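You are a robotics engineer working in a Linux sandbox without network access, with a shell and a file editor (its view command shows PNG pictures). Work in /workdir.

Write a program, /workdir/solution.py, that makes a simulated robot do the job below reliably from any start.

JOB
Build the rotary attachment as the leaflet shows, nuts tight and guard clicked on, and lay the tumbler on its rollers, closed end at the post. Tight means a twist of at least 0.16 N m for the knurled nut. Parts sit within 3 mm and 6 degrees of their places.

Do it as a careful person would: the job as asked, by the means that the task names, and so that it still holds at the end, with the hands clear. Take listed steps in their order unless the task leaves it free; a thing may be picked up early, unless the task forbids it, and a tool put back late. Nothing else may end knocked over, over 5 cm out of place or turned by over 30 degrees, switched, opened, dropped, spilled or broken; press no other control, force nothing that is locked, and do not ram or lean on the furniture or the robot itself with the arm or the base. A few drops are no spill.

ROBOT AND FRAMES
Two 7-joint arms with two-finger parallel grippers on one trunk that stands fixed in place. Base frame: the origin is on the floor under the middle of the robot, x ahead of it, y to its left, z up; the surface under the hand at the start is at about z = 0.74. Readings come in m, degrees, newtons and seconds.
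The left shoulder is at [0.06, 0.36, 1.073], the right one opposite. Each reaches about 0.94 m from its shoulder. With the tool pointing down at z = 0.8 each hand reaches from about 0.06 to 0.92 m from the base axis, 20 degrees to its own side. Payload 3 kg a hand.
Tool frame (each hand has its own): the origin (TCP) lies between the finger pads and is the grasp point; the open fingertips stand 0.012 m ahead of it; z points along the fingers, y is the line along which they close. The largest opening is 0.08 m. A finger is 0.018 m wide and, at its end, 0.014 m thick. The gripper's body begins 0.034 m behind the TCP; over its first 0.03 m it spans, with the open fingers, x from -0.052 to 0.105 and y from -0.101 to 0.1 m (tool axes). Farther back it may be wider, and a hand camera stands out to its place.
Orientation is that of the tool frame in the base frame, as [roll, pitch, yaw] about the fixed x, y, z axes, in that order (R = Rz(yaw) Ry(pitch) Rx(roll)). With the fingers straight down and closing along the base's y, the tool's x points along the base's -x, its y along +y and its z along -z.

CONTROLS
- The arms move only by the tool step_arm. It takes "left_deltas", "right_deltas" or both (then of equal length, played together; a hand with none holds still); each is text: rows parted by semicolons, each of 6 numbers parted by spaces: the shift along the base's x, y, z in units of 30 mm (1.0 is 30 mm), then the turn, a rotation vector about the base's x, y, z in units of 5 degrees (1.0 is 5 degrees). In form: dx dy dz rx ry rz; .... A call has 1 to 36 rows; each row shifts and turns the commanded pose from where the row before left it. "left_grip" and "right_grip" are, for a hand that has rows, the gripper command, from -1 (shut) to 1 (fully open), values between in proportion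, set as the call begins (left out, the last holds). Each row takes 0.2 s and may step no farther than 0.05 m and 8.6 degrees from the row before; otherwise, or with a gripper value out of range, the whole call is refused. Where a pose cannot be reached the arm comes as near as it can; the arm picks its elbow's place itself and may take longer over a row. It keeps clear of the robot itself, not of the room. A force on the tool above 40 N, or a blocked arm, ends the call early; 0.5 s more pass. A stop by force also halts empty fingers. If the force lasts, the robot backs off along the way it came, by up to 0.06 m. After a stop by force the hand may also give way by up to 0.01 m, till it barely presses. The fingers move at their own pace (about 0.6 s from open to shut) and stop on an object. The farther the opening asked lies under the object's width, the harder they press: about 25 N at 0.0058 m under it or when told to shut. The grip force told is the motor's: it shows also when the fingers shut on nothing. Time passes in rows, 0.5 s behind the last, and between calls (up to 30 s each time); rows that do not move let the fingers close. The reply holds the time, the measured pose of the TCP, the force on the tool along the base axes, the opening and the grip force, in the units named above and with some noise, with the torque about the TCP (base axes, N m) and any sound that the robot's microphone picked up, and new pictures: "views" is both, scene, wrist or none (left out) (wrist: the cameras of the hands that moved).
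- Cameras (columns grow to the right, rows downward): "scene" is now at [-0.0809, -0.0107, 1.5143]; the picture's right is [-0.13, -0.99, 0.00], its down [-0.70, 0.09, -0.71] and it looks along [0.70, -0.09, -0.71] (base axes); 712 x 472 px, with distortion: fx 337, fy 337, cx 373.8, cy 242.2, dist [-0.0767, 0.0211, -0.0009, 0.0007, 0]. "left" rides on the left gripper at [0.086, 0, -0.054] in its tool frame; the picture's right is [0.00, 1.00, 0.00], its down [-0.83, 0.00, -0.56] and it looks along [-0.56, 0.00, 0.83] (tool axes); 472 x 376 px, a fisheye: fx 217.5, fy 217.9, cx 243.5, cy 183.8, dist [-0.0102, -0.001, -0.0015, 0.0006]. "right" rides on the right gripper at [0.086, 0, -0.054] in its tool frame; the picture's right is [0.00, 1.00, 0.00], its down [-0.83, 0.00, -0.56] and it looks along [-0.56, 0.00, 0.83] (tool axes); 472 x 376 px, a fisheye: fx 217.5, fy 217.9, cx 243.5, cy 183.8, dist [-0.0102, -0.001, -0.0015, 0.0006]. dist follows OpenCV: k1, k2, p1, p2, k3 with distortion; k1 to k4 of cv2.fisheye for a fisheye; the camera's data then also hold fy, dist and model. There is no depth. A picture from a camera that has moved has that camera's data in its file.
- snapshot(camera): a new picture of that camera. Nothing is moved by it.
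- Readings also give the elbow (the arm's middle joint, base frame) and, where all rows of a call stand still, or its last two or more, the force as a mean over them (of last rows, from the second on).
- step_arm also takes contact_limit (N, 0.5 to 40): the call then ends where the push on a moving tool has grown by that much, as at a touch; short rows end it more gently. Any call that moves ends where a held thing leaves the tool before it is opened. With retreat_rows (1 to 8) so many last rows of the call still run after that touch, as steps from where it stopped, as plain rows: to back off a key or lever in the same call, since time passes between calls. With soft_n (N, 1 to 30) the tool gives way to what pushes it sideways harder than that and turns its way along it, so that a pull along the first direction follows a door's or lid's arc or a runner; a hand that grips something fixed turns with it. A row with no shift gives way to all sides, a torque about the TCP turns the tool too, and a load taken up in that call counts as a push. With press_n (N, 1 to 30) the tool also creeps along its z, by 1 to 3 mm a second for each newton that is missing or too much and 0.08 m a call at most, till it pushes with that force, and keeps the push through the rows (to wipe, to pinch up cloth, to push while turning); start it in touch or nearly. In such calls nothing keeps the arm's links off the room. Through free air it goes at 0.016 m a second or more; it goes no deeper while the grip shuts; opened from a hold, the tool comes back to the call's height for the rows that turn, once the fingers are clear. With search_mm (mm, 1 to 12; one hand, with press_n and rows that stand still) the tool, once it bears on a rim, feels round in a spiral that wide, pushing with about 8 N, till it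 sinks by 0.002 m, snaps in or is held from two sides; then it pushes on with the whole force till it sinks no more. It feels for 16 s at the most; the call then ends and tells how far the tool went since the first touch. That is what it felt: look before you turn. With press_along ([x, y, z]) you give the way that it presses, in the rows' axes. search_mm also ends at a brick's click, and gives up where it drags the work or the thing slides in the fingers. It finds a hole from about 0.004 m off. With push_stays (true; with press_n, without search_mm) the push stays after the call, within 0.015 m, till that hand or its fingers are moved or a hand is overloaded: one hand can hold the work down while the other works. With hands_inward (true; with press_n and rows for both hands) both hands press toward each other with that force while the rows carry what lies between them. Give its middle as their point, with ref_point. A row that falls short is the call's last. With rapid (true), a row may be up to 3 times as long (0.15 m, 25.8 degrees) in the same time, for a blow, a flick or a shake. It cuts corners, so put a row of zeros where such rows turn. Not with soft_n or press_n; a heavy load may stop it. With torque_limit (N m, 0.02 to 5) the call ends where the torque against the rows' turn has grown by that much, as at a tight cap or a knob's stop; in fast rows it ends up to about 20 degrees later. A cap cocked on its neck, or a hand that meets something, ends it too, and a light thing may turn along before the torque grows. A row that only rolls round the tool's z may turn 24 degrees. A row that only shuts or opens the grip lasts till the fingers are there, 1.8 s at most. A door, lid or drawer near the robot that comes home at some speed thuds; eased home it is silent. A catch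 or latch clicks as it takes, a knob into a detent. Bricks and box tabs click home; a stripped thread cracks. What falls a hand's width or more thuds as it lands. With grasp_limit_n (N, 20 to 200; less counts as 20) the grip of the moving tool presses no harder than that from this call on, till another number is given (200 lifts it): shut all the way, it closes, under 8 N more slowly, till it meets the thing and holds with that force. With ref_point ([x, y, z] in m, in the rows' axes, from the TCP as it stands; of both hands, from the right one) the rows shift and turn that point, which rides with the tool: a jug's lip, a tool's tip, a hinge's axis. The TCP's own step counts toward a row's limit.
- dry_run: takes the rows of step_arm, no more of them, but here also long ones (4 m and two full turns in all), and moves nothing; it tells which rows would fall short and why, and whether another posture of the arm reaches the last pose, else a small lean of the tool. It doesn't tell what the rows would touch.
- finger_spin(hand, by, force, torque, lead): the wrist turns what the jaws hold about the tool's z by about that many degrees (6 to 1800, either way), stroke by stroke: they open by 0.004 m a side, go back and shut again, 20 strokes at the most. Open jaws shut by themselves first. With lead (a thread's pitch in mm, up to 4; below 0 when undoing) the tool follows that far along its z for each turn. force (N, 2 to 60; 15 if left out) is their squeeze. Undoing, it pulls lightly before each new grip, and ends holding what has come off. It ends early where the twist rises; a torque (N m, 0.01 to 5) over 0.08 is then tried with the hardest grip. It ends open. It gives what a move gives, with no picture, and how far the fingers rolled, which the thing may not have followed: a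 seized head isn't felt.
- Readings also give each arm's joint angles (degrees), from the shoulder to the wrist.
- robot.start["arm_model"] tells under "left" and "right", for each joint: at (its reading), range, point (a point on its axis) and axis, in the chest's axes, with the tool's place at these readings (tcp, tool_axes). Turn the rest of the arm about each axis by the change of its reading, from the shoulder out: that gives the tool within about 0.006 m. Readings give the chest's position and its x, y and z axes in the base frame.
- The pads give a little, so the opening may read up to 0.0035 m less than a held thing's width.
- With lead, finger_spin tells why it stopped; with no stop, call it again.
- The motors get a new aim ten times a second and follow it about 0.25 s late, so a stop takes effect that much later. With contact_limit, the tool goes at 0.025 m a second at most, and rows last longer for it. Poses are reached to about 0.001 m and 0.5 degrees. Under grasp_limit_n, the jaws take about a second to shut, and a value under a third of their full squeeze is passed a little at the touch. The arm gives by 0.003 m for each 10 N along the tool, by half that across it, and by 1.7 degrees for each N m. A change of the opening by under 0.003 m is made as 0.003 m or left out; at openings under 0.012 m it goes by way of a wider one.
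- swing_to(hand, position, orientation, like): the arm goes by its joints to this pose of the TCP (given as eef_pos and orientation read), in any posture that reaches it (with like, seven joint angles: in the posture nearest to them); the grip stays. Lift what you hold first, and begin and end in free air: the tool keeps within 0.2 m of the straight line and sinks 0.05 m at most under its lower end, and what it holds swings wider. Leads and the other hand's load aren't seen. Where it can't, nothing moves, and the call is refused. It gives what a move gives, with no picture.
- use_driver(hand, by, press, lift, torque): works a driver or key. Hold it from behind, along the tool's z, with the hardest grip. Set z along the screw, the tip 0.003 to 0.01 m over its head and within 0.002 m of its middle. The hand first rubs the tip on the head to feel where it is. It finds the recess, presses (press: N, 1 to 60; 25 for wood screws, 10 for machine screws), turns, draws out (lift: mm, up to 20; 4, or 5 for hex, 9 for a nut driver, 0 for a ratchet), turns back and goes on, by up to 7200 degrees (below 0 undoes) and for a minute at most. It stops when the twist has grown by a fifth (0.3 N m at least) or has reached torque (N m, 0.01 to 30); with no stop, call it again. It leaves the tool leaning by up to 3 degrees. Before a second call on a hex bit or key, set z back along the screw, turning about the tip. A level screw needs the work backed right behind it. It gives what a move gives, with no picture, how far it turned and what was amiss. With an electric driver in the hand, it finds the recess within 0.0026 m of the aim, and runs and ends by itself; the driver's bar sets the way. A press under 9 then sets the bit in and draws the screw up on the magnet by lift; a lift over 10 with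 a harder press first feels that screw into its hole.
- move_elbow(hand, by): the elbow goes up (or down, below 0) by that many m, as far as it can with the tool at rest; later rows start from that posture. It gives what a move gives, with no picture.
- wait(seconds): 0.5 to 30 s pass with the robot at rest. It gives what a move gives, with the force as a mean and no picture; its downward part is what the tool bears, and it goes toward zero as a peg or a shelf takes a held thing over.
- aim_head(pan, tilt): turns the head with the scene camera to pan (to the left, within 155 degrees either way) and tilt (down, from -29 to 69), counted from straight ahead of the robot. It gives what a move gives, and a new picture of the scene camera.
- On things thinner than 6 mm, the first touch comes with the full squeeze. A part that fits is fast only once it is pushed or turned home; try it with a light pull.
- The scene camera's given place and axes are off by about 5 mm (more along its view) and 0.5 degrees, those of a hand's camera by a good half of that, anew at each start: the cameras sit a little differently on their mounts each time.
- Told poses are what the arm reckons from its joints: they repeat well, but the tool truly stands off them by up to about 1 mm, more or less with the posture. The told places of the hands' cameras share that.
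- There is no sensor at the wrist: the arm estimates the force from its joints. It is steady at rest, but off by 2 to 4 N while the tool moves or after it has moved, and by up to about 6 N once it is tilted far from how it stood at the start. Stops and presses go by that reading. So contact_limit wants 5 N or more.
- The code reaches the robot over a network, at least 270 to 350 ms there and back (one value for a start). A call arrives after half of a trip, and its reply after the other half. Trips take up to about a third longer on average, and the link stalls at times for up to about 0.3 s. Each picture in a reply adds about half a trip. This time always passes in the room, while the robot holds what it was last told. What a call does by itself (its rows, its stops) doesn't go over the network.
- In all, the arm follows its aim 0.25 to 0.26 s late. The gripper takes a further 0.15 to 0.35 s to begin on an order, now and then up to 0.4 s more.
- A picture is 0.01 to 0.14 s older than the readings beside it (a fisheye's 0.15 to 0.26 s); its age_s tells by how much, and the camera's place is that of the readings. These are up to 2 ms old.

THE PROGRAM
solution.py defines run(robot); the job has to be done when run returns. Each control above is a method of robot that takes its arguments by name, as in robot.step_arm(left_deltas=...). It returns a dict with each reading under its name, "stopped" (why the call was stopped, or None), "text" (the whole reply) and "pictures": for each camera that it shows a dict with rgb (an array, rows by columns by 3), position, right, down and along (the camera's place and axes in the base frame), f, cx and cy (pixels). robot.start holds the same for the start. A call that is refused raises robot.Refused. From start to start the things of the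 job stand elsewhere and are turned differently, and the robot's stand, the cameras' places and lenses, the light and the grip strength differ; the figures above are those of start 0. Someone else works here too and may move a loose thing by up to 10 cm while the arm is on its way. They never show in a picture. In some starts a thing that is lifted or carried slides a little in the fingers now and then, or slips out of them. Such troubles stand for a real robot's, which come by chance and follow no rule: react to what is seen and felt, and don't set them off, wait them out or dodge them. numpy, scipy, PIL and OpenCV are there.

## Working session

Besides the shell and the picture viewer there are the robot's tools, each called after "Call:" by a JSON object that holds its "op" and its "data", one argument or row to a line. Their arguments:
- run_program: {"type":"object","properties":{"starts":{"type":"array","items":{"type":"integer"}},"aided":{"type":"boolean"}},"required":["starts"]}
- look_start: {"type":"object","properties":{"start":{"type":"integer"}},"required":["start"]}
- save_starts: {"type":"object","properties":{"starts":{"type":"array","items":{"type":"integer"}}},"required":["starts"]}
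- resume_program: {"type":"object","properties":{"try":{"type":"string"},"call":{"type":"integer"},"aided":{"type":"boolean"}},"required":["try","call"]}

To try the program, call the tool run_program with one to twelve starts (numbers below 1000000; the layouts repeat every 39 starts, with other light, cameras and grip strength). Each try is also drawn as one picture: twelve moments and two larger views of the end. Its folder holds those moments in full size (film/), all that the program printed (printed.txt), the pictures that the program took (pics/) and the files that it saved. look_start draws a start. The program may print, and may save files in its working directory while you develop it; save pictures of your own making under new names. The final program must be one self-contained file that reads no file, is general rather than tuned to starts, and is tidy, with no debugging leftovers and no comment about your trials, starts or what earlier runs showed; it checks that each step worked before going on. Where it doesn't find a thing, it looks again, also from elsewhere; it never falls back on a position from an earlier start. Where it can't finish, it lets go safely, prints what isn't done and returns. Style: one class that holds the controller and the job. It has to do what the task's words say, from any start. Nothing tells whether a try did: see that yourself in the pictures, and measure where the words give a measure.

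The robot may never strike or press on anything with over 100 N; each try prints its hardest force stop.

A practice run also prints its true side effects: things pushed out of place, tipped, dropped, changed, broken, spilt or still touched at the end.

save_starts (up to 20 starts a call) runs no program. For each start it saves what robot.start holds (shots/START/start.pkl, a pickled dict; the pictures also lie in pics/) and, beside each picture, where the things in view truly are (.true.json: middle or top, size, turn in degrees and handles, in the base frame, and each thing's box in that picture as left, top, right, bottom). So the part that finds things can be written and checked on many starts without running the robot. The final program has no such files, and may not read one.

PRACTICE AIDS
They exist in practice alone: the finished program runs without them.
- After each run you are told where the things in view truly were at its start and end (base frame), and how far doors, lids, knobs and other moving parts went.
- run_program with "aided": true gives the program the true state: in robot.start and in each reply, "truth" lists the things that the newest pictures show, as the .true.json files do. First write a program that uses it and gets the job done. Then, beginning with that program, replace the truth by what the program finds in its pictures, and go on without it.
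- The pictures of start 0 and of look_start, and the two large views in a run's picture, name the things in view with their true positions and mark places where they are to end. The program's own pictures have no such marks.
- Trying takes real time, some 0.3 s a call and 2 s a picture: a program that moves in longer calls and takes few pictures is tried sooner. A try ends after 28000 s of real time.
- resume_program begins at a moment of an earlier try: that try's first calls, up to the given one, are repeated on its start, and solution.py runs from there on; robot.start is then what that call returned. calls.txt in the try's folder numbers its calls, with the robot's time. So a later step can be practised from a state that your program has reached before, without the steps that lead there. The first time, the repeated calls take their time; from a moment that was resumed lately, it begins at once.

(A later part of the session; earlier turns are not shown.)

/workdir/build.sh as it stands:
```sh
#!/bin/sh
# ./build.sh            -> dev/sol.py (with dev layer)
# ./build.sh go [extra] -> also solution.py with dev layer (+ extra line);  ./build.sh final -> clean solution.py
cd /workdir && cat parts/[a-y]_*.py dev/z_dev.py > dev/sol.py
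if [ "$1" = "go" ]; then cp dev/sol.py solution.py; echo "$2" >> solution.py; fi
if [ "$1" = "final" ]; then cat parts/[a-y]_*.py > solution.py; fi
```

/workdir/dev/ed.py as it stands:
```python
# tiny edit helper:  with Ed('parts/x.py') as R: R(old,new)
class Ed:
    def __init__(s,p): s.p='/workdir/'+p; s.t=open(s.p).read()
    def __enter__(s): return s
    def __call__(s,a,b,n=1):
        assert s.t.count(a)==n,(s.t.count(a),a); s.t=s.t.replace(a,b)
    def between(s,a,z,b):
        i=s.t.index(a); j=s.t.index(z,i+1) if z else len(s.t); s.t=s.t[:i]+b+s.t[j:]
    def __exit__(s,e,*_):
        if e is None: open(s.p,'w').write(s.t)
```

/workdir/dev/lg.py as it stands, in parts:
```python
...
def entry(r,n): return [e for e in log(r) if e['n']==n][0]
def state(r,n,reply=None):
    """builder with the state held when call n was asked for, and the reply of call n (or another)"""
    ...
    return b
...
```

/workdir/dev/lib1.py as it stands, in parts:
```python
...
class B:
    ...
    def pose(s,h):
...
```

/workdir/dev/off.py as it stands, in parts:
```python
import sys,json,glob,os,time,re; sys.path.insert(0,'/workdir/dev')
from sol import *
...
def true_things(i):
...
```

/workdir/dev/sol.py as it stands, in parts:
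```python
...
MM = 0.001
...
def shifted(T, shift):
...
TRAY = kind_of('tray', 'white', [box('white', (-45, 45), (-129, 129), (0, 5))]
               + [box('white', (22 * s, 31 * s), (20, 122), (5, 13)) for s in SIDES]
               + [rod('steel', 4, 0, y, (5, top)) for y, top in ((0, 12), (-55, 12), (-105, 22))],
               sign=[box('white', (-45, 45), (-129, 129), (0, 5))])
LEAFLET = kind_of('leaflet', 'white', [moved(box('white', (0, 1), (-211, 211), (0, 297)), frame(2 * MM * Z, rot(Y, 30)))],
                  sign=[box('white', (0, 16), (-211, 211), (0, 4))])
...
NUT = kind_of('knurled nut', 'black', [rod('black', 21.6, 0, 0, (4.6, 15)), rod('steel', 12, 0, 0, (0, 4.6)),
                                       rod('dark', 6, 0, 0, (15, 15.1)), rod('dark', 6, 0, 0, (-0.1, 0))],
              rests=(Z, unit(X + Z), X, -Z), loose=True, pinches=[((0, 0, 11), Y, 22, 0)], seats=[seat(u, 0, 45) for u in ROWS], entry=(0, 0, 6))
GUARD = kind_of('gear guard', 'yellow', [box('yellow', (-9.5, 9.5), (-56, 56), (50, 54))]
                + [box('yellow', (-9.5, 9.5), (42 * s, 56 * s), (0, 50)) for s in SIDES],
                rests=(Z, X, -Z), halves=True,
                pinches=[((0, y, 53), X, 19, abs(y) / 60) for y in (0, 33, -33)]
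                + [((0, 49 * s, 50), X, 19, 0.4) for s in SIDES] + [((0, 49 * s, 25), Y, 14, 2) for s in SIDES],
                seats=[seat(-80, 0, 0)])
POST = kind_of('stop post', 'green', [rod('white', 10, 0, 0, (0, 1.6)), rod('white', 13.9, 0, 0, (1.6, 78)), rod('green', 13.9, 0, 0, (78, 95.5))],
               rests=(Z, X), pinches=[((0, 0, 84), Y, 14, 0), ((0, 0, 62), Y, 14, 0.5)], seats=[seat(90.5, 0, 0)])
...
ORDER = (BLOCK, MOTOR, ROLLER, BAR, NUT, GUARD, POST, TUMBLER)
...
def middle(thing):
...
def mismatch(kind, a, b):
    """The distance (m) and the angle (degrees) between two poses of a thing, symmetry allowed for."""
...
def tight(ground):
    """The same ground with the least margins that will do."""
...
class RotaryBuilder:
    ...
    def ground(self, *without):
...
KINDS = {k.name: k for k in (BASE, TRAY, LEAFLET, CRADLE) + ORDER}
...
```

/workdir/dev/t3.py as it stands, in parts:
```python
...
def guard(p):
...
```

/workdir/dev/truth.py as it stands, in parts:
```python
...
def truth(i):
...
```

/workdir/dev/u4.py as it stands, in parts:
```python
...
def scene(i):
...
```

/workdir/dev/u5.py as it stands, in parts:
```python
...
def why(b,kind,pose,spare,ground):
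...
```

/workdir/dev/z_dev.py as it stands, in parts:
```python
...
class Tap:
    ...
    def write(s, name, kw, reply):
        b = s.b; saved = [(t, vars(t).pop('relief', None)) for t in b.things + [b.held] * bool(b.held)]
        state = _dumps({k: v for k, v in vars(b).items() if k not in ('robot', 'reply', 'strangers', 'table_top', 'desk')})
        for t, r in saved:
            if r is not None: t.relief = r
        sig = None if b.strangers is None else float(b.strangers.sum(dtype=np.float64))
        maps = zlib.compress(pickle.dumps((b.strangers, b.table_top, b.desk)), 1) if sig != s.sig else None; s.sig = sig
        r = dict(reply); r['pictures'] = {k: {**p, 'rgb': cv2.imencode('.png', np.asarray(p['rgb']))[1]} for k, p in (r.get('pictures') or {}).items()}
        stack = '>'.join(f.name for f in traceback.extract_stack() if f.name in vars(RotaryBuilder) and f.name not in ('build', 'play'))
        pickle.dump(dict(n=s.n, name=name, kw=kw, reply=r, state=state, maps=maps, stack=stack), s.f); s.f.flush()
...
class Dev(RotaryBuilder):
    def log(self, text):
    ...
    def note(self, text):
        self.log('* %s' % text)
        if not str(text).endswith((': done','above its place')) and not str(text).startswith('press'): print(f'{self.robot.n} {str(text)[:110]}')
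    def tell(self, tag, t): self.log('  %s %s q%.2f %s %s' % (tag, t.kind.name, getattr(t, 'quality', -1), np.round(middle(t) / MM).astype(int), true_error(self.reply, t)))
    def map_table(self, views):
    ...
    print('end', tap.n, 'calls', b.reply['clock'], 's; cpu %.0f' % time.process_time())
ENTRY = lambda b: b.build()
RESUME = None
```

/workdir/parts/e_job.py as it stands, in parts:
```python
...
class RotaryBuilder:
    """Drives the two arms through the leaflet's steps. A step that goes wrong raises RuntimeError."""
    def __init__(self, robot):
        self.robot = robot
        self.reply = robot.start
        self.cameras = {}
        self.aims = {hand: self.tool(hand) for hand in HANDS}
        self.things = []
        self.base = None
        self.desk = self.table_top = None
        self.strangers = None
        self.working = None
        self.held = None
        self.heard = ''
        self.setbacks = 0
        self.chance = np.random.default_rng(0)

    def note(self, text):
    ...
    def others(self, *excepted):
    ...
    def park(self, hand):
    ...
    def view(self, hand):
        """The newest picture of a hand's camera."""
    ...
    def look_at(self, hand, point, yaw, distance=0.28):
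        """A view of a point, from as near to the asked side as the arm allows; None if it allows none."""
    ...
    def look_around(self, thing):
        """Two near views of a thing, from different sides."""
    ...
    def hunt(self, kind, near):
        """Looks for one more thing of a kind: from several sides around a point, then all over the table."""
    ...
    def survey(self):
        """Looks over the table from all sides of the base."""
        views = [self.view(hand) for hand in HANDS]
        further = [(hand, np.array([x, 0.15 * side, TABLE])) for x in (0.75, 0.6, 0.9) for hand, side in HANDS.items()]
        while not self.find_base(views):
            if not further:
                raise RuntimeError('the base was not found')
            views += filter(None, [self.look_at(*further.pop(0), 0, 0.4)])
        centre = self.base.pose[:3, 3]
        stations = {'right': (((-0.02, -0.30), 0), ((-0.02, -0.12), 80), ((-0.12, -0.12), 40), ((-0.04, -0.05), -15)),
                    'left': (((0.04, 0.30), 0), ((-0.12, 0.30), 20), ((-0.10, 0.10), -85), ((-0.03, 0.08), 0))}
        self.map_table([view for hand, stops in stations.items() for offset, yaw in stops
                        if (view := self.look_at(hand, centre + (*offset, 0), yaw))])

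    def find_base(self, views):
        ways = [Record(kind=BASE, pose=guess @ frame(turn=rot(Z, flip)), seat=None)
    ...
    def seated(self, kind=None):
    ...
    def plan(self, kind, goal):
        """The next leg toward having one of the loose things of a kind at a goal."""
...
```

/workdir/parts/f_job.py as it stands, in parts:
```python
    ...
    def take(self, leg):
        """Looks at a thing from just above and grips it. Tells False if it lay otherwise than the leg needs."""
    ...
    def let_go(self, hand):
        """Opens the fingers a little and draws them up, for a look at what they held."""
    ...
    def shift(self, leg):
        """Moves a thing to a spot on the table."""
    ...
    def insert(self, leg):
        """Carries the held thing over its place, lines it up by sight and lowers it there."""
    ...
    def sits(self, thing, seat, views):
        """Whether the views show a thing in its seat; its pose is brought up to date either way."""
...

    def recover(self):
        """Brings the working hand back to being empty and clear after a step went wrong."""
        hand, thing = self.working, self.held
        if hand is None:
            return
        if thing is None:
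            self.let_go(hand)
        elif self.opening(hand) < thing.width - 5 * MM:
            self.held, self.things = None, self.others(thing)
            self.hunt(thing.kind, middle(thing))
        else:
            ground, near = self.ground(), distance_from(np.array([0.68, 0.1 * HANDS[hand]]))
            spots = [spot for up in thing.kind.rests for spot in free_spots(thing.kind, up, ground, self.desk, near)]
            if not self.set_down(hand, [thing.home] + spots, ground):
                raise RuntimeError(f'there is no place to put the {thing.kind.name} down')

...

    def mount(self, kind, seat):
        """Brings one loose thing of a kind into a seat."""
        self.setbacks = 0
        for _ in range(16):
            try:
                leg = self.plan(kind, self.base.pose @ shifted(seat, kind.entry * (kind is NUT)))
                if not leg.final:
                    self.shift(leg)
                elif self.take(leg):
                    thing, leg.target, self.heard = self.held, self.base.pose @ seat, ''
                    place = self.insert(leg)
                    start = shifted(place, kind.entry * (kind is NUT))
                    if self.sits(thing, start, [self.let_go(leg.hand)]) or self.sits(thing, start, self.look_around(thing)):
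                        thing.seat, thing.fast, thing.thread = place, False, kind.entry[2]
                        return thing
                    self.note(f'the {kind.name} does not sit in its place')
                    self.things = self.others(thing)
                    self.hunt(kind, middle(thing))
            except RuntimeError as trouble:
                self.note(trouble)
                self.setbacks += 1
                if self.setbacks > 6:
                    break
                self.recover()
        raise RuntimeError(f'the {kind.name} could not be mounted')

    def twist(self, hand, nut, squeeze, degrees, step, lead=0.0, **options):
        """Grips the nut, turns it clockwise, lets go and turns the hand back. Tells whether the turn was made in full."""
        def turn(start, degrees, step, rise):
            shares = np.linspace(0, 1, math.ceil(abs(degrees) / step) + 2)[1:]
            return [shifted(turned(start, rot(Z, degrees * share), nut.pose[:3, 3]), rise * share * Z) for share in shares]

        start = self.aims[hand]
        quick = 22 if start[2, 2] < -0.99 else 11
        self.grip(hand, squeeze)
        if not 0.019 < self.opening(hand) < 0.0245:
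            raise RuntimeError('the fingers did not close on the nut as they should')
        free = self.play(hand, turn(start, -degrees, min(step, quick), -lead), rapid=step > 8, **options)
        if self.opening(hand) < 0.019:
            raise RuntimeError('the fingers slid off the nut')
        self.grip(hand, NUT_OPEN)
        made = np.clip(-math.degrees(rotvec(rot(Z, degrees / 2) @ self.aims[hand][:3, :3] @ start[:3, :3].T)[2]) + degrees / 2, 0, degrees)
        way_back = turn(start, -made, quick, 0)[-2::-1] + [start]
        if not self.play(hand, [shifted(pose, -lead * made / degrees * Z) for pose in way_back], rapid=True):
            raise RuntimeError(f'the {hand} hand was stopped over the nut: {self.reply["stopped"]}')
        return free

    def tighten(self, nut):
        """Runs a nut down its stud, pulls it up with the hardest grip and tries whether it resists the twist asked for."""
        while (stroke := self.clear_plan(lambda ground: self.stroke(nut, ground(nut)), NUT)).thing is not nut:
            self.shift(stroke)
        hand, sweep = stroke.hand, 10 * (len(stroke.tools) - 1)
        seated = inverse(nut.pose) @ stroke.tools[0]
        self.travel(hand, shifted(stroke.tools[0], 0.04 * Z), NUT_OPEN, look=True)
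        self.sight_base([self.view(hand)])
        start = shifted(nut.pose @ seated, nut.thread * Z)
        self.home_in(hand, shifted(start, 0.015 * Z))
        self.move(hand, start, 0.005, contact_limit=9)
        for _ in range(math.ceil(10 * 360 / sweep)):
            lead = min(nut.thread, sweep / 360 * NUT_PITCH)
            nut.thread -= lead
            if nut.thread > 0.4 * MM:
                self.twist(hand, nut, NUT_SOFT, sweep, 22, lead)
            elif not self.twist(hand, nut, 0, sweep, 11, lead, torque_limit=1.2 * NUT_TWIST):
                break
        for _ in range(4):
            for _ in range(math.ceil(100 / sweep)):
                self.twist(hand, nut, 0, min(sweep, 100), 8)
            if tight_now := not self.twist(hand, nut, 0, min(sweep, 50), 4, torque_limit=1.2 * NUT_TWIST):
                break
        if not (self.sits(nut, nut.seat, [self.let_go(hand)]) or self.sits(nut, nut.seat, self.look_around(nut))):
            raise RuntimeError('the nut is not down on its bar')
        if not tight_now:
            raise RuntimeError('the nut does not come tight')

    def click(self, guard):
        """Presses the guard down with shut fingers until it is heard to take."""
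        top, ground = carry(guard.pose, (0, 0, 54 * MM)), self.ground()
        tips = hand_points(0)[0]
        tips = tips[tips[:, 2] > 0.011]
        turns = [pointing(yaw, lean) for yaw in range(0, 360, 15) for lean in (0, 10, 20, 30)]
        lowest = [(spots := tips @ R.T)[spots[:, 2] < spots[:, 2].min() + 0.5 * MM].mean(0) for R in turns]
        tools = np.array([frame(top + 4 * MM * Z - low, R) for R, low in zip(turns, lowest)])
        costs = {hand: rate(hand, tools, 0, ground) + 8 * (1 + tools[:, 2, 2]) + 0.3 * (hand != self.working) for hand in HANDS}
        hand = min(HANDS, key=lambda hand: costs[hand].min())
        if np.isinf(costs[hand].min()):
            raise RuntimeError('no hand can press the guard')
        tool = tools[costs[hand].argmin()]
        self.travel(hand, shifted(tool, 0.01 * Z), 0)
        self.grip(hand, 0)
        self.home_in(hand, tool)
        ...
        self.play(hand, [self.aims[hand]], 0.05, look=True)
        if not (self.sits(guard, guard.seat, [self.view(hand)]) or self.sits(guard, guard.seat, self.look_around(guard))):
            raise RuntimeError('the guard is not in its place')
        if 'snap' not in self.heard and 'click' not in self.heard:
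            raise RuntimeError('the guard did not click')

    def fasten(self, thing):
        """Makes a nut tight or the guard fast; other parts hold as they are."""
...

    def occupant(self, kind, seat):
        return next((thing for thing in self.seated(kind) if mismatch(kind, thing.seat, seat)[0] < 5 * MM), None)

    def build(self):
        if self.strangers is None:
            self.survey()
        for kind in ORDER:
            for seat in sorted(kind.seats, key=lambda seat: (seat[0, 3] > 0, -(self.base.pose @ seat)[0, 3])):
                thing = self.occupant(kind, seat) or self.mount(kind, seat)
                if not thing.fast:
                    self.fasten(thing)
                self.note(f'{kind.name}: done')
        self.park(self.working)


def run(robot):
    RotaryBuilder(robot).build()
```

```bash
cd /workdir; cat > /tmp/e.py <<'EOF'
import sys; sys.path.insert(0,'/workdir/dev')
from ed import Ed
with Ed('parts/f_job.py') as R:
    R.between("    def mount(self, kind, seat):", "    def twist(", '''    def persist(self, step, patience):
        """Repeats a step until it tells that it is done, recovering from so many setbacks. Tells whether it got done."""
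        self.setbacks = 0
        for _ in range(patience + 10):
            try:
                if self.troubled:
                    self.recover()
                    self.troubled = False
                if step():
                    return True
            except (RuntimeError, ValueError) as trouble:
                self.note(trouble)
                self.setbacks, self.troubled = self.setbacks + 1, True
                if self.setbacks > patience:
                    break
        return False

    def mount(self, kind, seat):
        """Does one leg of bringing a loose thing of a kind into a seat. Tells whether it now sits there."""
        leg = self.plan(kind, self.base.pose @ shifted(seat, kind.entry * (kind is NUT)))
        if not leg.final:
            self.shift(leg)
        elif self.take(leg):
            thing, leg.target, self.heard = self.held, self.base.pose @ seat, ''
            place = self.insert(leg)
            if self.check(thing, shifted(place, kind.entry * (kind is NUT)), self.let_go(leg.hand)):
                thing.seat, thing.fast, thing.thread = place, kind is not NUT and kind is not GUARD, kind.entry[2]
                return True
            self.note(f'the {kind.name} does not sit in its place')
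            self.things = self.others(thing)
            self.hunt(kind, middle(thing))
        return False

''')
    R('''    def recover(self):''','''    def check(self, thing, seat, view):
        """Whether a thing sits in its seat, by the view at hand or else by a look from two sides."""
        return self.sits(thing, seat, [view]) or self.sits(thing, seat, self.look_around(thing))

    def recover(self):''')
    R('''        if not (self.sits(nut, nut.seat, [self.let_go(hand)]) or self.sits(nut, nut.seat, self.look_around(nut))):''','''        if not self.check(nut, nut.seat, self.let_go(hand)):''')
    R('''            raise RuntimeError('the nut does not come tight')
''','''            raise RuntimeError('the nut does not come tight')
        return True
''')
    R('''        if not (self.sits(guard, guard.seat, [self.view(hand)]) or self.sits(guard, guard.seat, self.look_around(guard))):''','''        if not self.check(guard, guard.seat, self.view(hand)):''')
    R.between("    def fasten(self, thing):", None, '''    def occupant(self, kind, seat):
        return next((thing for thing in self.seated(kind) if mismatch(kind, thing.seat, seat)[0] < 5 * MM), None)

    def build(self):
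        """Goes through the leaflet's steps, as far as they can be done."""
        if self.strangers is None and not self.persist(self.survey, 2):
            return
        for kind in ORDER:
            for seat in sorted(kind.seats, key=lambda seat: (seat[0, 3] > 0, -(self.base.pose @ seat)[0, 3])):
                if not self.occupant(kind, seat) and not self.persist(lambda: self.mount(kind, seat), 7):
                    return
                thing, fasten = self.occupant(kind, seat), self.tighten if kind is NUT else self.click
                thing.fast = thing.fast or self.persist(lambda: fasten(thing), 3)
                self.note(f'{kind.name}: ' + ('done' if thing.fast else 'in place, but not fast'))

    def withdraw(self):
        """Takes the working hand out of the way."""
        if self.working:
            self.park(self.working)
        return True

    def report(self):
        """Prints what is not done."""
        left = [f'{kind.name} not {"in place" if thing is None else "fast"}' for kind in ORDER for seat in kind.seats
                if (thing := self.occupant(kind, seat)) is None or not thing.fast]
        self.note('Not done: ' + ', '.join(left) if left else 'The attachment is built and the tumbler lies on its rollers.')

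    def work(self):
        try:
            self.build()
        finally:
            self.troubled = self.troubled or self.held is not None
            self.persist(self.withdraw, 2)
            self.report()


def run(robot):
    RotaryBuilder(robot).work()
''')
    R('''            raise RuntimeError('the guard did not click')
''','''            raise RuntimeError('the guard did not click')
        return True
''')
with Ed('parts/e_job.py') as R:
    R("        self.setbacks = 0\n","        self.setbacks = 0\n        self.troubled = False\n")
    R('''                        if (view := self.look_at(hand, centre + (*offset, 0), yaw))])
''','''                        if (view := self.look_at(hand, centre + (*offset, 0), yaw))])
        return True
''')
with Ed('dev/z_dev.py') as R:
    R("ENTRY = lambda b: b.build()","ENTRY = lambda b: b.work()")
    R("f.name not in ('build', 'play')","f.name not in ('build', 'play', 'work', 'persist')")
    R("        self.log('* %s' % text)\n","        self.log('* %s' % text)\n        if isinstance(text, ValueError): self.log(traceback.format_exc())\n")
EOF
python3 /tmp/e.py && ./build.sh go && cd dev && (timeout 3000 python3 u4.py $(seq 0 19) > o1.txt 2>&1 &) && (timeout 3000 python3 u4.py $(seq 20 38) > o2.txt 2>&1 &) ; sleep 420; cat o1.txt o2.txt
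```

```text
0 13s blL7/7(2) blL7/7(1) bl>L0/0(5) blR0/0(2) tu>R7/7(2) bl>L7/7(6) blR7/7(1) moL0/0(0) roR0/4(2) roR0/4(2) baR7/7(2) baR0/0(1) nuR7/7(1) [R0 270] nu>R22/22(8) nu>R7/37(8) nuR0/0(1) [R0 270] guR7/7(2) poR0/0(0) tuR67/23(9)
1 5s blL0/0(1) blL7/7(1) tu>R22/22(5) blL14/14(4) bl>L7/7(6) blL7/7(1) moL0/0(0) roL15/15(2) roL23/22(6) baL0/0(3) baL14/14(2) nuL4/7(2) [L0 270] nuL14/14(1) [L14 140] guL7/7(2) poL7/7(0) tu>R22/22(13) tuL52/37(6)
2 9s blL15/14(2) blL7/7(1) bl>L0/0(6) blR14/14(3) blL15/14(2) moL7/7(1) roR22/23(10) roR7/9(3) baL7/7(2) baR7/7(2) nuL7/7(2) [L0 270] tu>R7/7(2) po>R0/0(1) nu>R10/52(11) nuR7/7(1) [R0 270] guL0/0(2) poR7/7(1) tuL52/37(7)
3 10s blL14/14(2) blL7/7(1) tu>R22/22(5) bl>L0/0(6) blR14/14(3) blL29/29(4) mo>L37/37(12) moL0/0(0) ro>R0/0(12) roR14/15(6) roR7/9(2) baL7/7(2) baR30/29(6) nuL7/7(2) [L0 270] nuR7/7(2) [R0 270] guR22/22(3) poR7/7(0) tu>R22/22(12) tuL52/37(7)
4 5s blL7/7(2) blL7/7(1) tu>L14/14(4) blL14/15(3) blL7/7(1) moL22/22(1) ro>R7/7(7) roL9/9(2) roR7/9(4) baL0/0(2) baL14/15(2) nuL22/22(4) [L0 270] nuL14/15(2) [L14 150] guL7/7(2) poL7/7(0) tuL52/37(6)
5 5s blL7/7(1) blL7/7(1) tu>R14/14(3) blL7/7(2) blL0/0(1) moL0/0(0) roL7/7(3) roR7/9(3) baL7/7(2) baL0/0(1) nuL0/0(1) [L0 270] nuL0/0(1) [L0 270] guL0/0(2) poL0/0(0) tu>R14/14(11) tuL52/37(6)
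6 7s blL0/0(1) blL7/7(1) tu>L14/14(6) blL22/22(4) blL22/22(1) moL59/59(16) roL23/23(5) ro>R0/0(7) roL4/0(4) baL0/0(2) baL14/14(2) nuL14/14(1) [L0 270] po>L0/0(1) nuL3/45(11) [L22 130] guL0/0(2) poL7/7(1) tuL52/37(6)
7 9s blL7/7(2) blL7/7(1) tu>R14/14(6) blL29/29(6) blL37/37(6) moL0/0(0) roL23/23(5) ro>R7/7(7) roL0/4(2) baL0/0(2) baL22/22(3) nuL0/0(1) [L0 270] po>L0/0(1) nu>L5/22(10) nuR14/15(2) [R22 110] guL0/0(2) poL14/14(1) tu>R22/22(12) tuL52/37(6)
8 8s blL14/14(3) blL7/7(1) tu>R22/22(7) blL7/7(2) !!bearing block moL0/0(0) roL23/22(3) roL23/22(6) baL0/0(2) baL7/7(2) nuL14/14(2) [L0 270] nu>L17/22(7) nuL7/7(1) [L0 270] guL0/0(2) poL0/0(0) tu>R29/29(13) tuL52/37(6)
9 8s blL15/14(3) blL7/7(1) tu>R7/7(3) blL22/22(5) blL7/7(1) moL0/0(0) roR0/0(1) roR0/4(2) baL0/0(2) baR0/0(1) nuL0/0(2) [L0 270] po>L0/0(1) nuR0/0(3) [R0 270] guR7/7(2) poR0/0(0) tu>R7/7(11) tuL52/37(6)
10 4s blL7/7(1) blL7/7(1) blL7/7(4) tu>L0/0(2) blL14/14(3) moL0/0(0) roL7/7(1) roL15/15(3) baL0/0(2) baL0/0(1) nuL7/7(2) [L0 270] nuL0/0(1) [L0 270] guL0/0(2) poL0/0(0) tuL52/37(6)
11 8s blL0/0(1) blL7/7(1) tu>R14/14(3) blL7/7(2) bl>L0/0(6) blL0/0(1) moL0/0(0) roL7/9(2) roL9/9(3) baL0/0(2) baL0/0(1) nuL7/7(1) [L0 270] nu>L6/22(8) nuL0/0(1) [L0 270] guL0/0(2) poL0/0(0) tu>R7/7(11) tuL52/37(6)
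12 3s blL7/7(2) blL7/7(1) blL29/30(5) blL7/7(1) moL22/22(2) roL23/23(5) roR15/15(7) baL0/0(3) baL14/15(2) nuL0/0(2) [L0 270] nuL7/7(1) [L0 110] guL7/7(2) poL7/7(0) tuL52/37(6)
13 3s blL0/0(1) blL7/7(1) blL7/7(2) blL7/7(1) moL14/15(2) roR0/5(2) roR0/5(2) baL0/0(2) baL29/30(6) nuL7/7(1) [L0 270] nuR7/7(2) [R14 120] guL0/0(2) poL0/0(0) tuL52/37(7)
14 3s blL0/0(1) blL7/7(1) tu>L29/29(5) blL14/14(3) blL7/7(1) moL7/7(2) roL14/15(4) roL23/22(6) baL0/0(3) baL30/29(5) nuL15/14(2) [L0 270] nuL7/7(2) [L14 160] guL0/0(2) poL7/7(0) tuL52/37(6)
15 7s blL14/14(3) blL22/22(2) tu>R14/14(6) bl>L7/7(6) blR7/7(2) !!bearing block moL7/7(1) roR14/15(3) roR0/4(2) baL7/7(2) baR30/29(6) nuL7/7(3) [L0 270] nuR0/0(1) [R0 270] guR22/22(3) poR7/7(0) tu>R22/22(13) tuL52/37(7)
16 9s blL22/22(4) blL7/7(1) tu>R22/22(5) bl>L0/0(8) blR22/22(4) !!bearing block moL29/29(4) gu>L0/0(0) ro>R0/0(9) roL22/23(5) roR22/23(5) baL7/7(2) ba>L0/0(9) baR14/14(3) nuL22/22(4) [L0 270] nuR22/22(3) [R22 130] guL0/0(2) poR14/15(1) tu>R22/22(12) tuL52/37(6)
17 6s blL15/15(3) blL7/7(1) tu>R7/7(3) bl>L0/0(5) blR7/7(1) blL22/22(2) moL0/0(0) roR0/0(1) roR0/5(2) baR7/7(2) baR0/0(1) nuR22/22(5) [R0 270] nu>R1/22(7) nuR0/0(1) [R0 270] guR7/7(2) poR0/0(0) tuR67/23(10)
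18 4s blL0/0(1) blL7/7(1) bl>L0/0(5) blR7/7(1) tu>R7/7(3) blL22/22(3) moL0/0(0) roR0/0(1) roR7/9(2) baR0/0(2) baR0/0(1) nuR0/0(1) [R0 270] nuR4/7(2) [R0 270] guR0/0(2) poR0/0(0) tuR67/23(7)
19 6s blL7/7(1) blL22/22(2) tu>R7/7(3) blL0/0(2) bl>L22/22(7) blL7/7(1) moL0/0(0) roL14/15(2) roR7/9(4) baL0/0(2) baL0/0(1) nuL0/0(1) [L0 270] nuL7/7(2) [L0 270] guL0/0(2) poL0/0(0) tu>R7/7(11) tuL52/37(6)
20 12s blL7/7(1) blL7/7(1) tu>R7/7(3) blL0/0(1) blL7/7(1) mo>L29/29(6) moL0/0(0) roL0/0(1) roL14/15(4) baL0/0(3) baL0/0(1) nuL0/0(1) [L0 270] nu>L9/14(6) nuL0/0(1) [L0 270] guL0/0(2) poL0/0(0) tu>R7/7(11) tuL52/37(6)
21 5s blL7/7(1) blL7/7(1) tu>R7/7(3) blL15/14(3) blL7/7(1) mo>L22/22(6) moL0/0(0) roL23/23(4) roR7/9(3) baL0/0(2) baL7/7(2) nuL14/14(1) [L0 270] nuL4/7(2) [L0 270] guL0/0(2) poL0/0(0) tu>R7/7(11) tuL52/37(6)
22 6s blL14/14(2) blL7/7(1) tu>R7/7(3) blR0/0(1) blL22/22(2) moL0/0(0) roR0/4(1) roR0/4(2) baR7/7(3) baR0/0(1) nuR7/7(2) [R0 270] nu>R37/7(9) nu>R22/22(7) nuR0/0(1) [R0 270] guR7/7(2) poR0/0(0) tuR67/23(10)
23 7s blL0/0(1) blL7/7(1) bl>L0/0(5) blR0/0(1) bl>L0/0(7) blR7/7(3) moL0/0(0) tu>R7/7(3) roR7/9(3) roR0/4(2) baL0/0(3) baR0/0(1) nuR22/22(2) [L0 270] nuR0/0(2) [R0 270] guR7/7(2) poR0/0(0) tu>R7/7(11) tuL52/37(6)
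24 5s blL7/7(1) blL7/7(1) tu>R7/7(3) blL14/14(3) blL7/7(1) moL0/0(0) roR14/15(2) roR0/4(2) baL0/0(2) baL7/7(2) nuL0/0(1) [L0 270] nuL7/7(1) [L0 270] guL0/0(2) poL0/0(0) tu>R7/7(11) tuL52/37(6)
25 7s blL7/7(2) blL14/14(4) tu>R14/14(5) blL22/22(5) blL37/37(4) moL0/0(0) roL23/23(5) roR14/15(7) baL0/0(2) baL22/22(3) nuL7/7(1) [L0 270] po>L0/0(1) nuL14/14(2) [L22 110] guL0/0(2) poL14/14(1) tu>R22/22(12) tuL52/37(6)
26 6s blL0/0(1) blL7/7(1) blR7/7(2) blL0/0(2) moL7/7(0) roR23/23(5) roR7/9(2) baL0/0(2) baR0/0(2) nuL8/7(3) [L0 270] po>L0/0(1) nu>L6/22(9) nuR0/0(1) [R7 120] guL0/0(2) poL7/7(0) tuL52/37(6)
27 6s blL22/22(4) blL7/7(3) tu>R14/14(6) blR14/15(3) blL29/30(5) mo>L30/29(11) moL7/7(2) roR14/15(4) roR0/5(2) baL14/15(3) baR0/0(2) nuR22/22(2) [L14 120] nuR0/0(1) [R0 270] guR14/15(2) poR7/7(0) tu>R22/22(14) tuL52/37(8)
28 8s blL7/7(2) blL7/7(1) bl>L0/0(7) blR14/15(4) tu>L22/22(6) blL22/22(2) tu>L0/0(1) moL0/0(1) ro>R0/4(15) roL23/23(9) roR7/9(4) baL7/7(2) baR14/15(3) nuL14/15(2) [L0 270] nuR14/15(2) [R14 130] guL0/0(2) poR14/15(1) tuL52/37(6)
29 7s blL0/0(1) blL7/7(1) tu>R7/7(3) bl>L0/0(5) blR0/0(1) blR7/7(2) moL0/0(1) roR0/4(1) roR0/4(2) baL0/0(2) baR7/7(2) nuR14/14(2) [L0 270] nuR7/7(1) [R0 270] guR7/7(2) poR0/0(0) tu>R7/7(11) tuL52/37(6)
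30 6s blL7/7(1) blL7/7(1) tu>R14/14(3) blL15/14(3) blL7/7(1) moL0/0(0) roL15/14(1) roR0/4(2) baL0/0(2) baL0/0(1) nuL7/7(1) [L0 270] nuL0/0(1) [L0 270] guL0/0(2) poL0/0(0) tu>R14/14(12) tuL52/37(6)
31 4s blL7/7(2) blL7/7(1) blR0/0(1) blL22/22(2) moL0/0(0) roR0/4(1) roR0/4(2) baL0/0(1) baR0/0(1) nuR14/14(2) [L0 270] nuR7/7(1) [R0 270] guR7/7(2) poR0/0(0) tuL52/37(6)
32 6s blL7/7(3) blL0/0(1) tu>R15/14(6) bl>L0/0(6) blR7/7(2) bl>L29/29(11) blR0/0(1) moL0/0(0) roR14/15(4) roR0/4(2) baL7/7(2) baR0/0(2) nuL7/7(2) [L0 270] nuR0/0(2) [R0 270] guR14/14(2) poR7/7(0) tu>R22/22(12) tuL52/37(6)
33 5s blL7/7(1) blL7/7(1) tu>R7/7(3) blL0/0(1) blL7/7(1) moL22/22(1) roL0/0(1) roL9/9(3) baL0/0(2) baL0/0(1) nuL7/7(1) [L0 270] nuL7/7(1) [L0 270] guL7/7(2) poL0/0(0) tu>R7/7(11) tuL52/37(6)
34 11s blL14/14(3) blL7/7(1) tu>R14/14(12) blL29/29(6) blL22/22(2) moL22/22(3) tu>L0/0(2) gu>L0/0(1) ro>R7/7(13) roL15/15(8) ro>R7/9(7) roL7/9(2) baL7/7(2) baL22/22(3) nuL7/7(1) [L0 270] nuL22/22(3) [R22 80] guL0/0(2) poL14/14(1) tuL52/37(7)
35 4s blL7/7(2) blL7/7(1) tu>R15/14(6) bl>L0/0(6) blR7/7(2) blL22/22(3) moL7/7(0) roR14/15(4) roR0/4(2) baL7/7(2) baR7/7(2) nuL7/7(2) [L0 270] nuR0/0(2) [R0 270] guL7/7(2) poR7/7(1) tu>R22/22(12) tuL52/37(6)
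36 9s blL7/7(2) blL7/7(1) tu>R7/7(3) blR7/7(1) blL14/15(3) moL0/0(0) roR0/0(1) roR0/5(2) baR7/7(2) baR0/0(1) nuR7/7(1) [R0 270] po>R0/0(1) nu>R0/45(11) nu>R22/22(7) nuR0/0(1) [R0 270] guR7/7(2) poR0/0(0) tuR67/23(10)
37 19s blL22/22(4) blL29/29(5) tu>R0/0(5) gu>L15/14(7) bl>L14/14(14) blR29/29(7) blL29/29(5) moL15/14(2) !!roller tu>L7/7(1) tu>L7/7(1) tu>L7/7(1) tu>L7/7(1) !!loop baL15/14(2) baL22/22(6) nuL14/14(2) [L22 110] nuR22/22(3) [R22 90] guL7/7(2) poR22/22(2) tuL59/31(9)
38 4s blL0/0(1) blL7/7(1) blL14/14(3) blL7/7(1) mo>L37/37(10) moL0/0(0) roR14/15(2) roR0/4(2) baL0/0(2) baL30/29(6) nuL18/22(4) [L0 270] nuL22/22(3) [R0 270] guL0/0(2) poL7/7(0) tuL52/37(6)
```

```bash
cd /workdir/dev; cat > u6.py <<'EOF'
from u5 import *
i=int(sys.argv[1]); kind=KINDS[sys.argv[2]]
b=scene(i)
print('base',say(b.base))
for t in b.things:
    if t.kind is kind: 
        print(say(t))
        if len(sys.argv)>3 and np.hypot(t.pose[0,3]-.06,abs(t.pose[1,3])-.36)>float(sys.argv[3]): why(b,kind,t.pose,4.5*MM,tight(b.ground(t)))
EOF
for i in 8 15 16; do echo == $i; python3 u6.py $i 'bearing block' 0.8; done; python3 u6.py 37 roller
```

```text
== 8
base base          [775. 163. 778.] yaw  -90.0 tilt   0.0 q -1.00 n -1
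bearing block [707.  499.  757.5] yaw  101.0 tilt   0.0 q -1.00 n -1
bearing block [912.  369.  757.5] yaw -146.0 tilt   0.0 q -1.00 n -1
left 456 reach 40 min stretch 0.684 wrist 40 tips 0 body 0 both 0
    lean 60 tips -45.2 body -37.8 [0.9  0.36 0.77] worst body pt [0.93 0.26 0.76] in tool [-21. 103. -34.]
    lean 53 tips -45.8 body -36.0 [0.9  0.36 0.77] worst body pt [0.95 0.27 0.8 ] in tool [ 21. 103. -34.]
right 456 reach 0 min stretch 0.931 wrist 0 tips 0 body 0 both 0
    lean 68 tips -86.7 body -221.3 [0.91 0.37 0.77] worst body pt [1.05 0.36 0.78] in tool [  21.   -103.    -81.14]
    lean 68 tips -0.5 body -55.6 [0.91 0.37 0.77] worst body pt [0.86 0.43 0.68] in tool [105. -13. -40.]
bearing block [828.  386.  757.5] yaw   -5.0 tilt   0.0 q -1.00 n -1
bearing block [760.  398.  757.5] yaw -151.0 tilt   0.0 q -1.00 n -1
== 15
base base          [790.  14. 778.] yaw  -96.0 tilt   0.0 q -1.00 n -1
bearing block [676.  308.  757.5] yaw -148.0 tilt   0.0 q -1.00 n -1
bearing block [857.  286.  757.5] yaw  -58.0 tilt   0.0 q -1.00 n -1
left 456 reach 192 min stretch 0.637 wrist 192 tips 192 body 94 both 94
    lean 15 tips 22.7 body 27.9 [0.85 0.28 0.78] worst body pt [0.92 0.2  0.81] in tool [ -21. -103.  -34.]
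    lean 15 tips 22.7 body 27.9 [0.85 0.28 0.78] worst body pt [0.92 0.2  0.81] in tool [ 21. 103. -34.]
right 456 reach 0 min stretch 0.838 wrist 0 tips 0 body 0 both 0
    lean 68 tips 13.2 body -55.6 [0.86 0.29 0.77] worst body pt [0.92 0.34 0.68] in tool [105. -13. -40.]
    lean 68 tips 13.2 body -73.3 [0.85 0.28 0.77] worst body pt [0.76 0.22 0.7 ] in tool [105.    -4.33 -85.  ]
bearing block [755.  200.  757.5] yaw -152.0 tilt   0.0 q -1.00 n -1
bearing block [936.  298.  757.5] yaw  138.0 tilt   0.0 q -1.00 n -1
left 456 reach 0 min stretch 0.713 wrist 0 tips 0 body 0 both 0
    lean 68 tips 13.2 body -139.6 [0.93 0.3  0.77] worst body pt [0.98 0.2  0.76] in tool [  21. -103.  -34.]
    lean 68 tips 13.2 body -55.6 [0.94 0.3  0.77] worst body pt [0.98 0.37 0.68] in tool [105. -13. -40.]
right 456 reach 0 min stretch 0.908 wrist 0 tips 0 body 0 both 0
    lean 68 tips 13.2 body -139.6 [0.93 0.3  0.77] worst body pt [0.98 0.2  0.76] in tool [  21. -103.  -34.]
    lean 68 tips 13.2 body -55.6 [0.94 0.3  0.77] worst body pt [0.98 0.37 0.68] in tool [105. -13. -40.]
== 16
base base          [804.  75. 778.] yaw  -85.0 tilt   0.0 q -1.00 n -1
bearing block [866.  273.  757.5] yaw  120.0 tilt   0.0 q -1.00 n -1
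left 456 reach 184 min stretch 0.646 wrist 184 tips 184 body 77 both 77
    lean 23 tips 21.6 body 28.5 [0.86 0.27 0.78] worst body pt [0.92 0.18 0.82] in tool [ 21. 103. -34.]
    lean 30 tips 20.5 body 29.0 [0.86 0.27 0.78] worst body pt [0.82 0.22 0.78] in tool [-52.  25. -38.]
right 456 reach 0 min stretch 0.838 wrist 0 tips 0 body 0 both 0
    lean 68 tips 13.2 body -62.0 [0.86 0.27 0.77] worst body pt [0.79 0.21 0.69] in tool [105. -13. -58.]
    lean 68 tips -2.3 body -154.0 [0.87 0.27 0.77] worst body pt [1.01 0.24 0.79] in tool [  21.  103. -100.]
bearing block [724.  339.  757.5] yaw  -99.0 tilt   0.0 q -1.00 n -1
bearing block [648.  297.  757.5] yaw   70.0 tilt   0.0 q -1.00 n -1
bearing block [930.  268.  757.5] yaw   56.0 tilt   0.0 q -1.00 n -1
left 456 reach 28 min stretch 0.702 wrist 28 tips 0 body 0 both 0
    lean 60 tips -23.7 body -11.4 [0.92 0.27 0.77] worst body pt [0.94 0.39 0.77] in tool [ -21.   -103.    -43.43]
    lean 52 tips -23.7 body -3.9 [0.92 0.27 0.77] worst body pt [0.94 0.39 0.78] in tool [ -21.   -103.    -43.43]
right 456 reach 0 min stretch 0.893 wrist 0 tips 0 body 0 both 0
    lean 68 tips -45.2 body -55.6 [0.93 0.27 0.77] worst body pt [0.86 0.3  0.68] in tool [105. -13. -40.]
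    lean 68 tips -74.6 body -290.8 [0.93 0.27 0.77] worst body pt [1.04 0.21 0.7 ] in tool [105. -13. -85.]
base base          [848.  64. 778.] yaw  -94.0 tilt   0.0 q -1.00 n -1
roller        [ 782. -201.  763.] yaw    0.0 tilt  90.0 q -1.00 n -1
roller        [ 782. -259.  763.] yaw    0.0 tilt  90.0 q -1.00 n -1
```

```bash
cd /workdir/dev; ls ../shots/8/pics; python3 - <<'EOF'
import cv2,numpy as np
ims=[cv2.resize(cv2.imread(f'/workdir/shots/{i}/pics/000_scene.png')[60:330,150:600],None,fx=1.6,fy=1.6,interpolation=cv2.INTER_CUBIC) for i in (8,15,16,37)]
cv2.imwrite('m.png',np.vstack([np.hstack(ims[:2]),np.hstack(ims[2:])]))
EOF
```

```text
000_left.json
000_left.png
000_left.true.json
000_right.json
000_right.png
000_right.true.json
000_scene.json
000_scene.png
000_scene.true.json
```

View /workdir/dev/m.png

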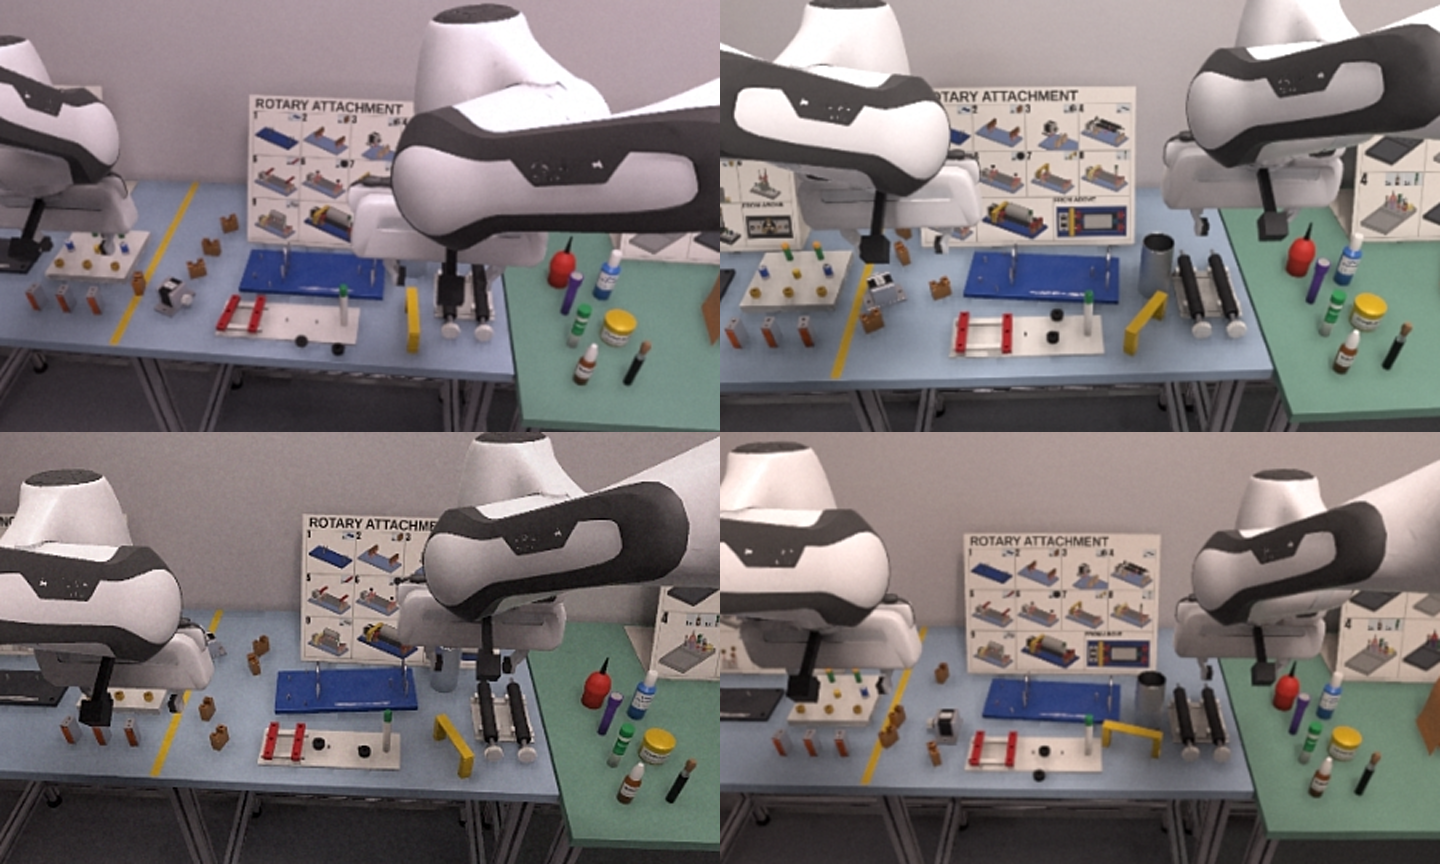

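```bash
cd /workdir/dev; cat > /tmp/a.py <<'EOF'
import sys; sys.path.insert(0,'/workdir/dev')
from lg import *
for r,i in (('016_start0',0),('016_start2',2),('016_start4',4),('016_start5',5)):
    b=state(r,20); T=true_things(i); post=[t for t in T if t.kind is POST][0].pose[:3,3]
    for t in b.things:
        if t.kind in (LEAFLET,TRAY): print(r,t.kind.name,(t.pose[:3,3]-post)*1000,math.degrees(math.atan2(t.pose[1,0],t.pose[0,0])))
for i in (0,2,4,5,8,15,16,37):
    print(i,[(t['name'],np.round(np.array(t['centre'])*1000),t['yaw']) for t in truth(i) if t['name'] in('stop post','drive roller')],sorted({t['name'] for t in truth(i)}) if i==0 else '')
EOF
python3 /tmp/a.py
```

```text
016_start0 leaflet [255.12  68.86  -5.18] -1.508600655429638
016_start0 tray [ -0.14 102.48  -5.25] -0.04504181236633151
016_start2 leaflet [251.15  54.41  -5.17] 0.38402162115897004
016_start2 tray [ -1.15 101.59  -5.25] 0.04342801096464329
016_start4 leaflet [249.18  32.47  -5.2 ] -1.7735555354383765
016_start4 tray [ -0.29 102.36  -5.22] 0.017806798301035535
016_start5 leaflet [246.72 -17.5   -5.18] -0.6255637952889519
016_start5 tray [ -1.12 101.57  -5.25] -0.03999758799689899
0 [('drive roller', array([ 682., -301.,  763.]), -90.0), ('drive roller', array([ 682., -359.,  763.]), -90.0), ('stop post', array([ 595., -110.,  793.]), 0.0)] ['bearing block', 'drive roller', 'gear guard', 'gripper finger', 'keeper bar', 'knurled nut', 'rotary base', 'steel tumbler', 'stepper motor', 'stop post']
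2 [('drive roller', array([ 732., -251.,  763.]), -90.0), ('drive roller', array([ 732., -309.,  763.]), -90.0), ('stop post', array([645., -60., 793.]), 0.0)] 
4 [('drive roller', array([ 732., -201.,  763.]), -90.0), ('drive roller', array([ 732., -259.,  763.]), -90.0), ('stop post', array([645., -10., 793.]), 0.0)] 
5 [('drive roller', array([ 682., -151.,  763.]), -90.0), ('drive roller', array([ 682., -209.,  763.]), -90.0), ('stop post', array([595.,  40., 793.]), 0.0)] 
8 [('drive roller', array([ 732., -101.,  763.]), -90.0), ('drive roller', array([ 732., -159.,  763.]), -90.0), ('stop post', array([645.,  90., 793.]), 0.0)] 
15 [('drive roller', array([ 732., -251.,  763.]), -90.0), ('drive roller', array([ 732., -309.,  763.]), -90.0), ('stop post', array([645., -60., 793.]), 0.0)] 
16 [('drive roller', array([ 732., -201.,  763.]), -90.0), ('drive roller', array([ 732., -259.,  763.]), -90.0), ('stop post', array([645., -10., 793.]), 0.0)] 
37 [('drive roller', array([ 782., -201.,  763.]), -90.0), ('drive roller', array([ 782., -259.,  763.]), -90.0), ('stop post', array([695., -10., 793.]), 0.0)] 
```

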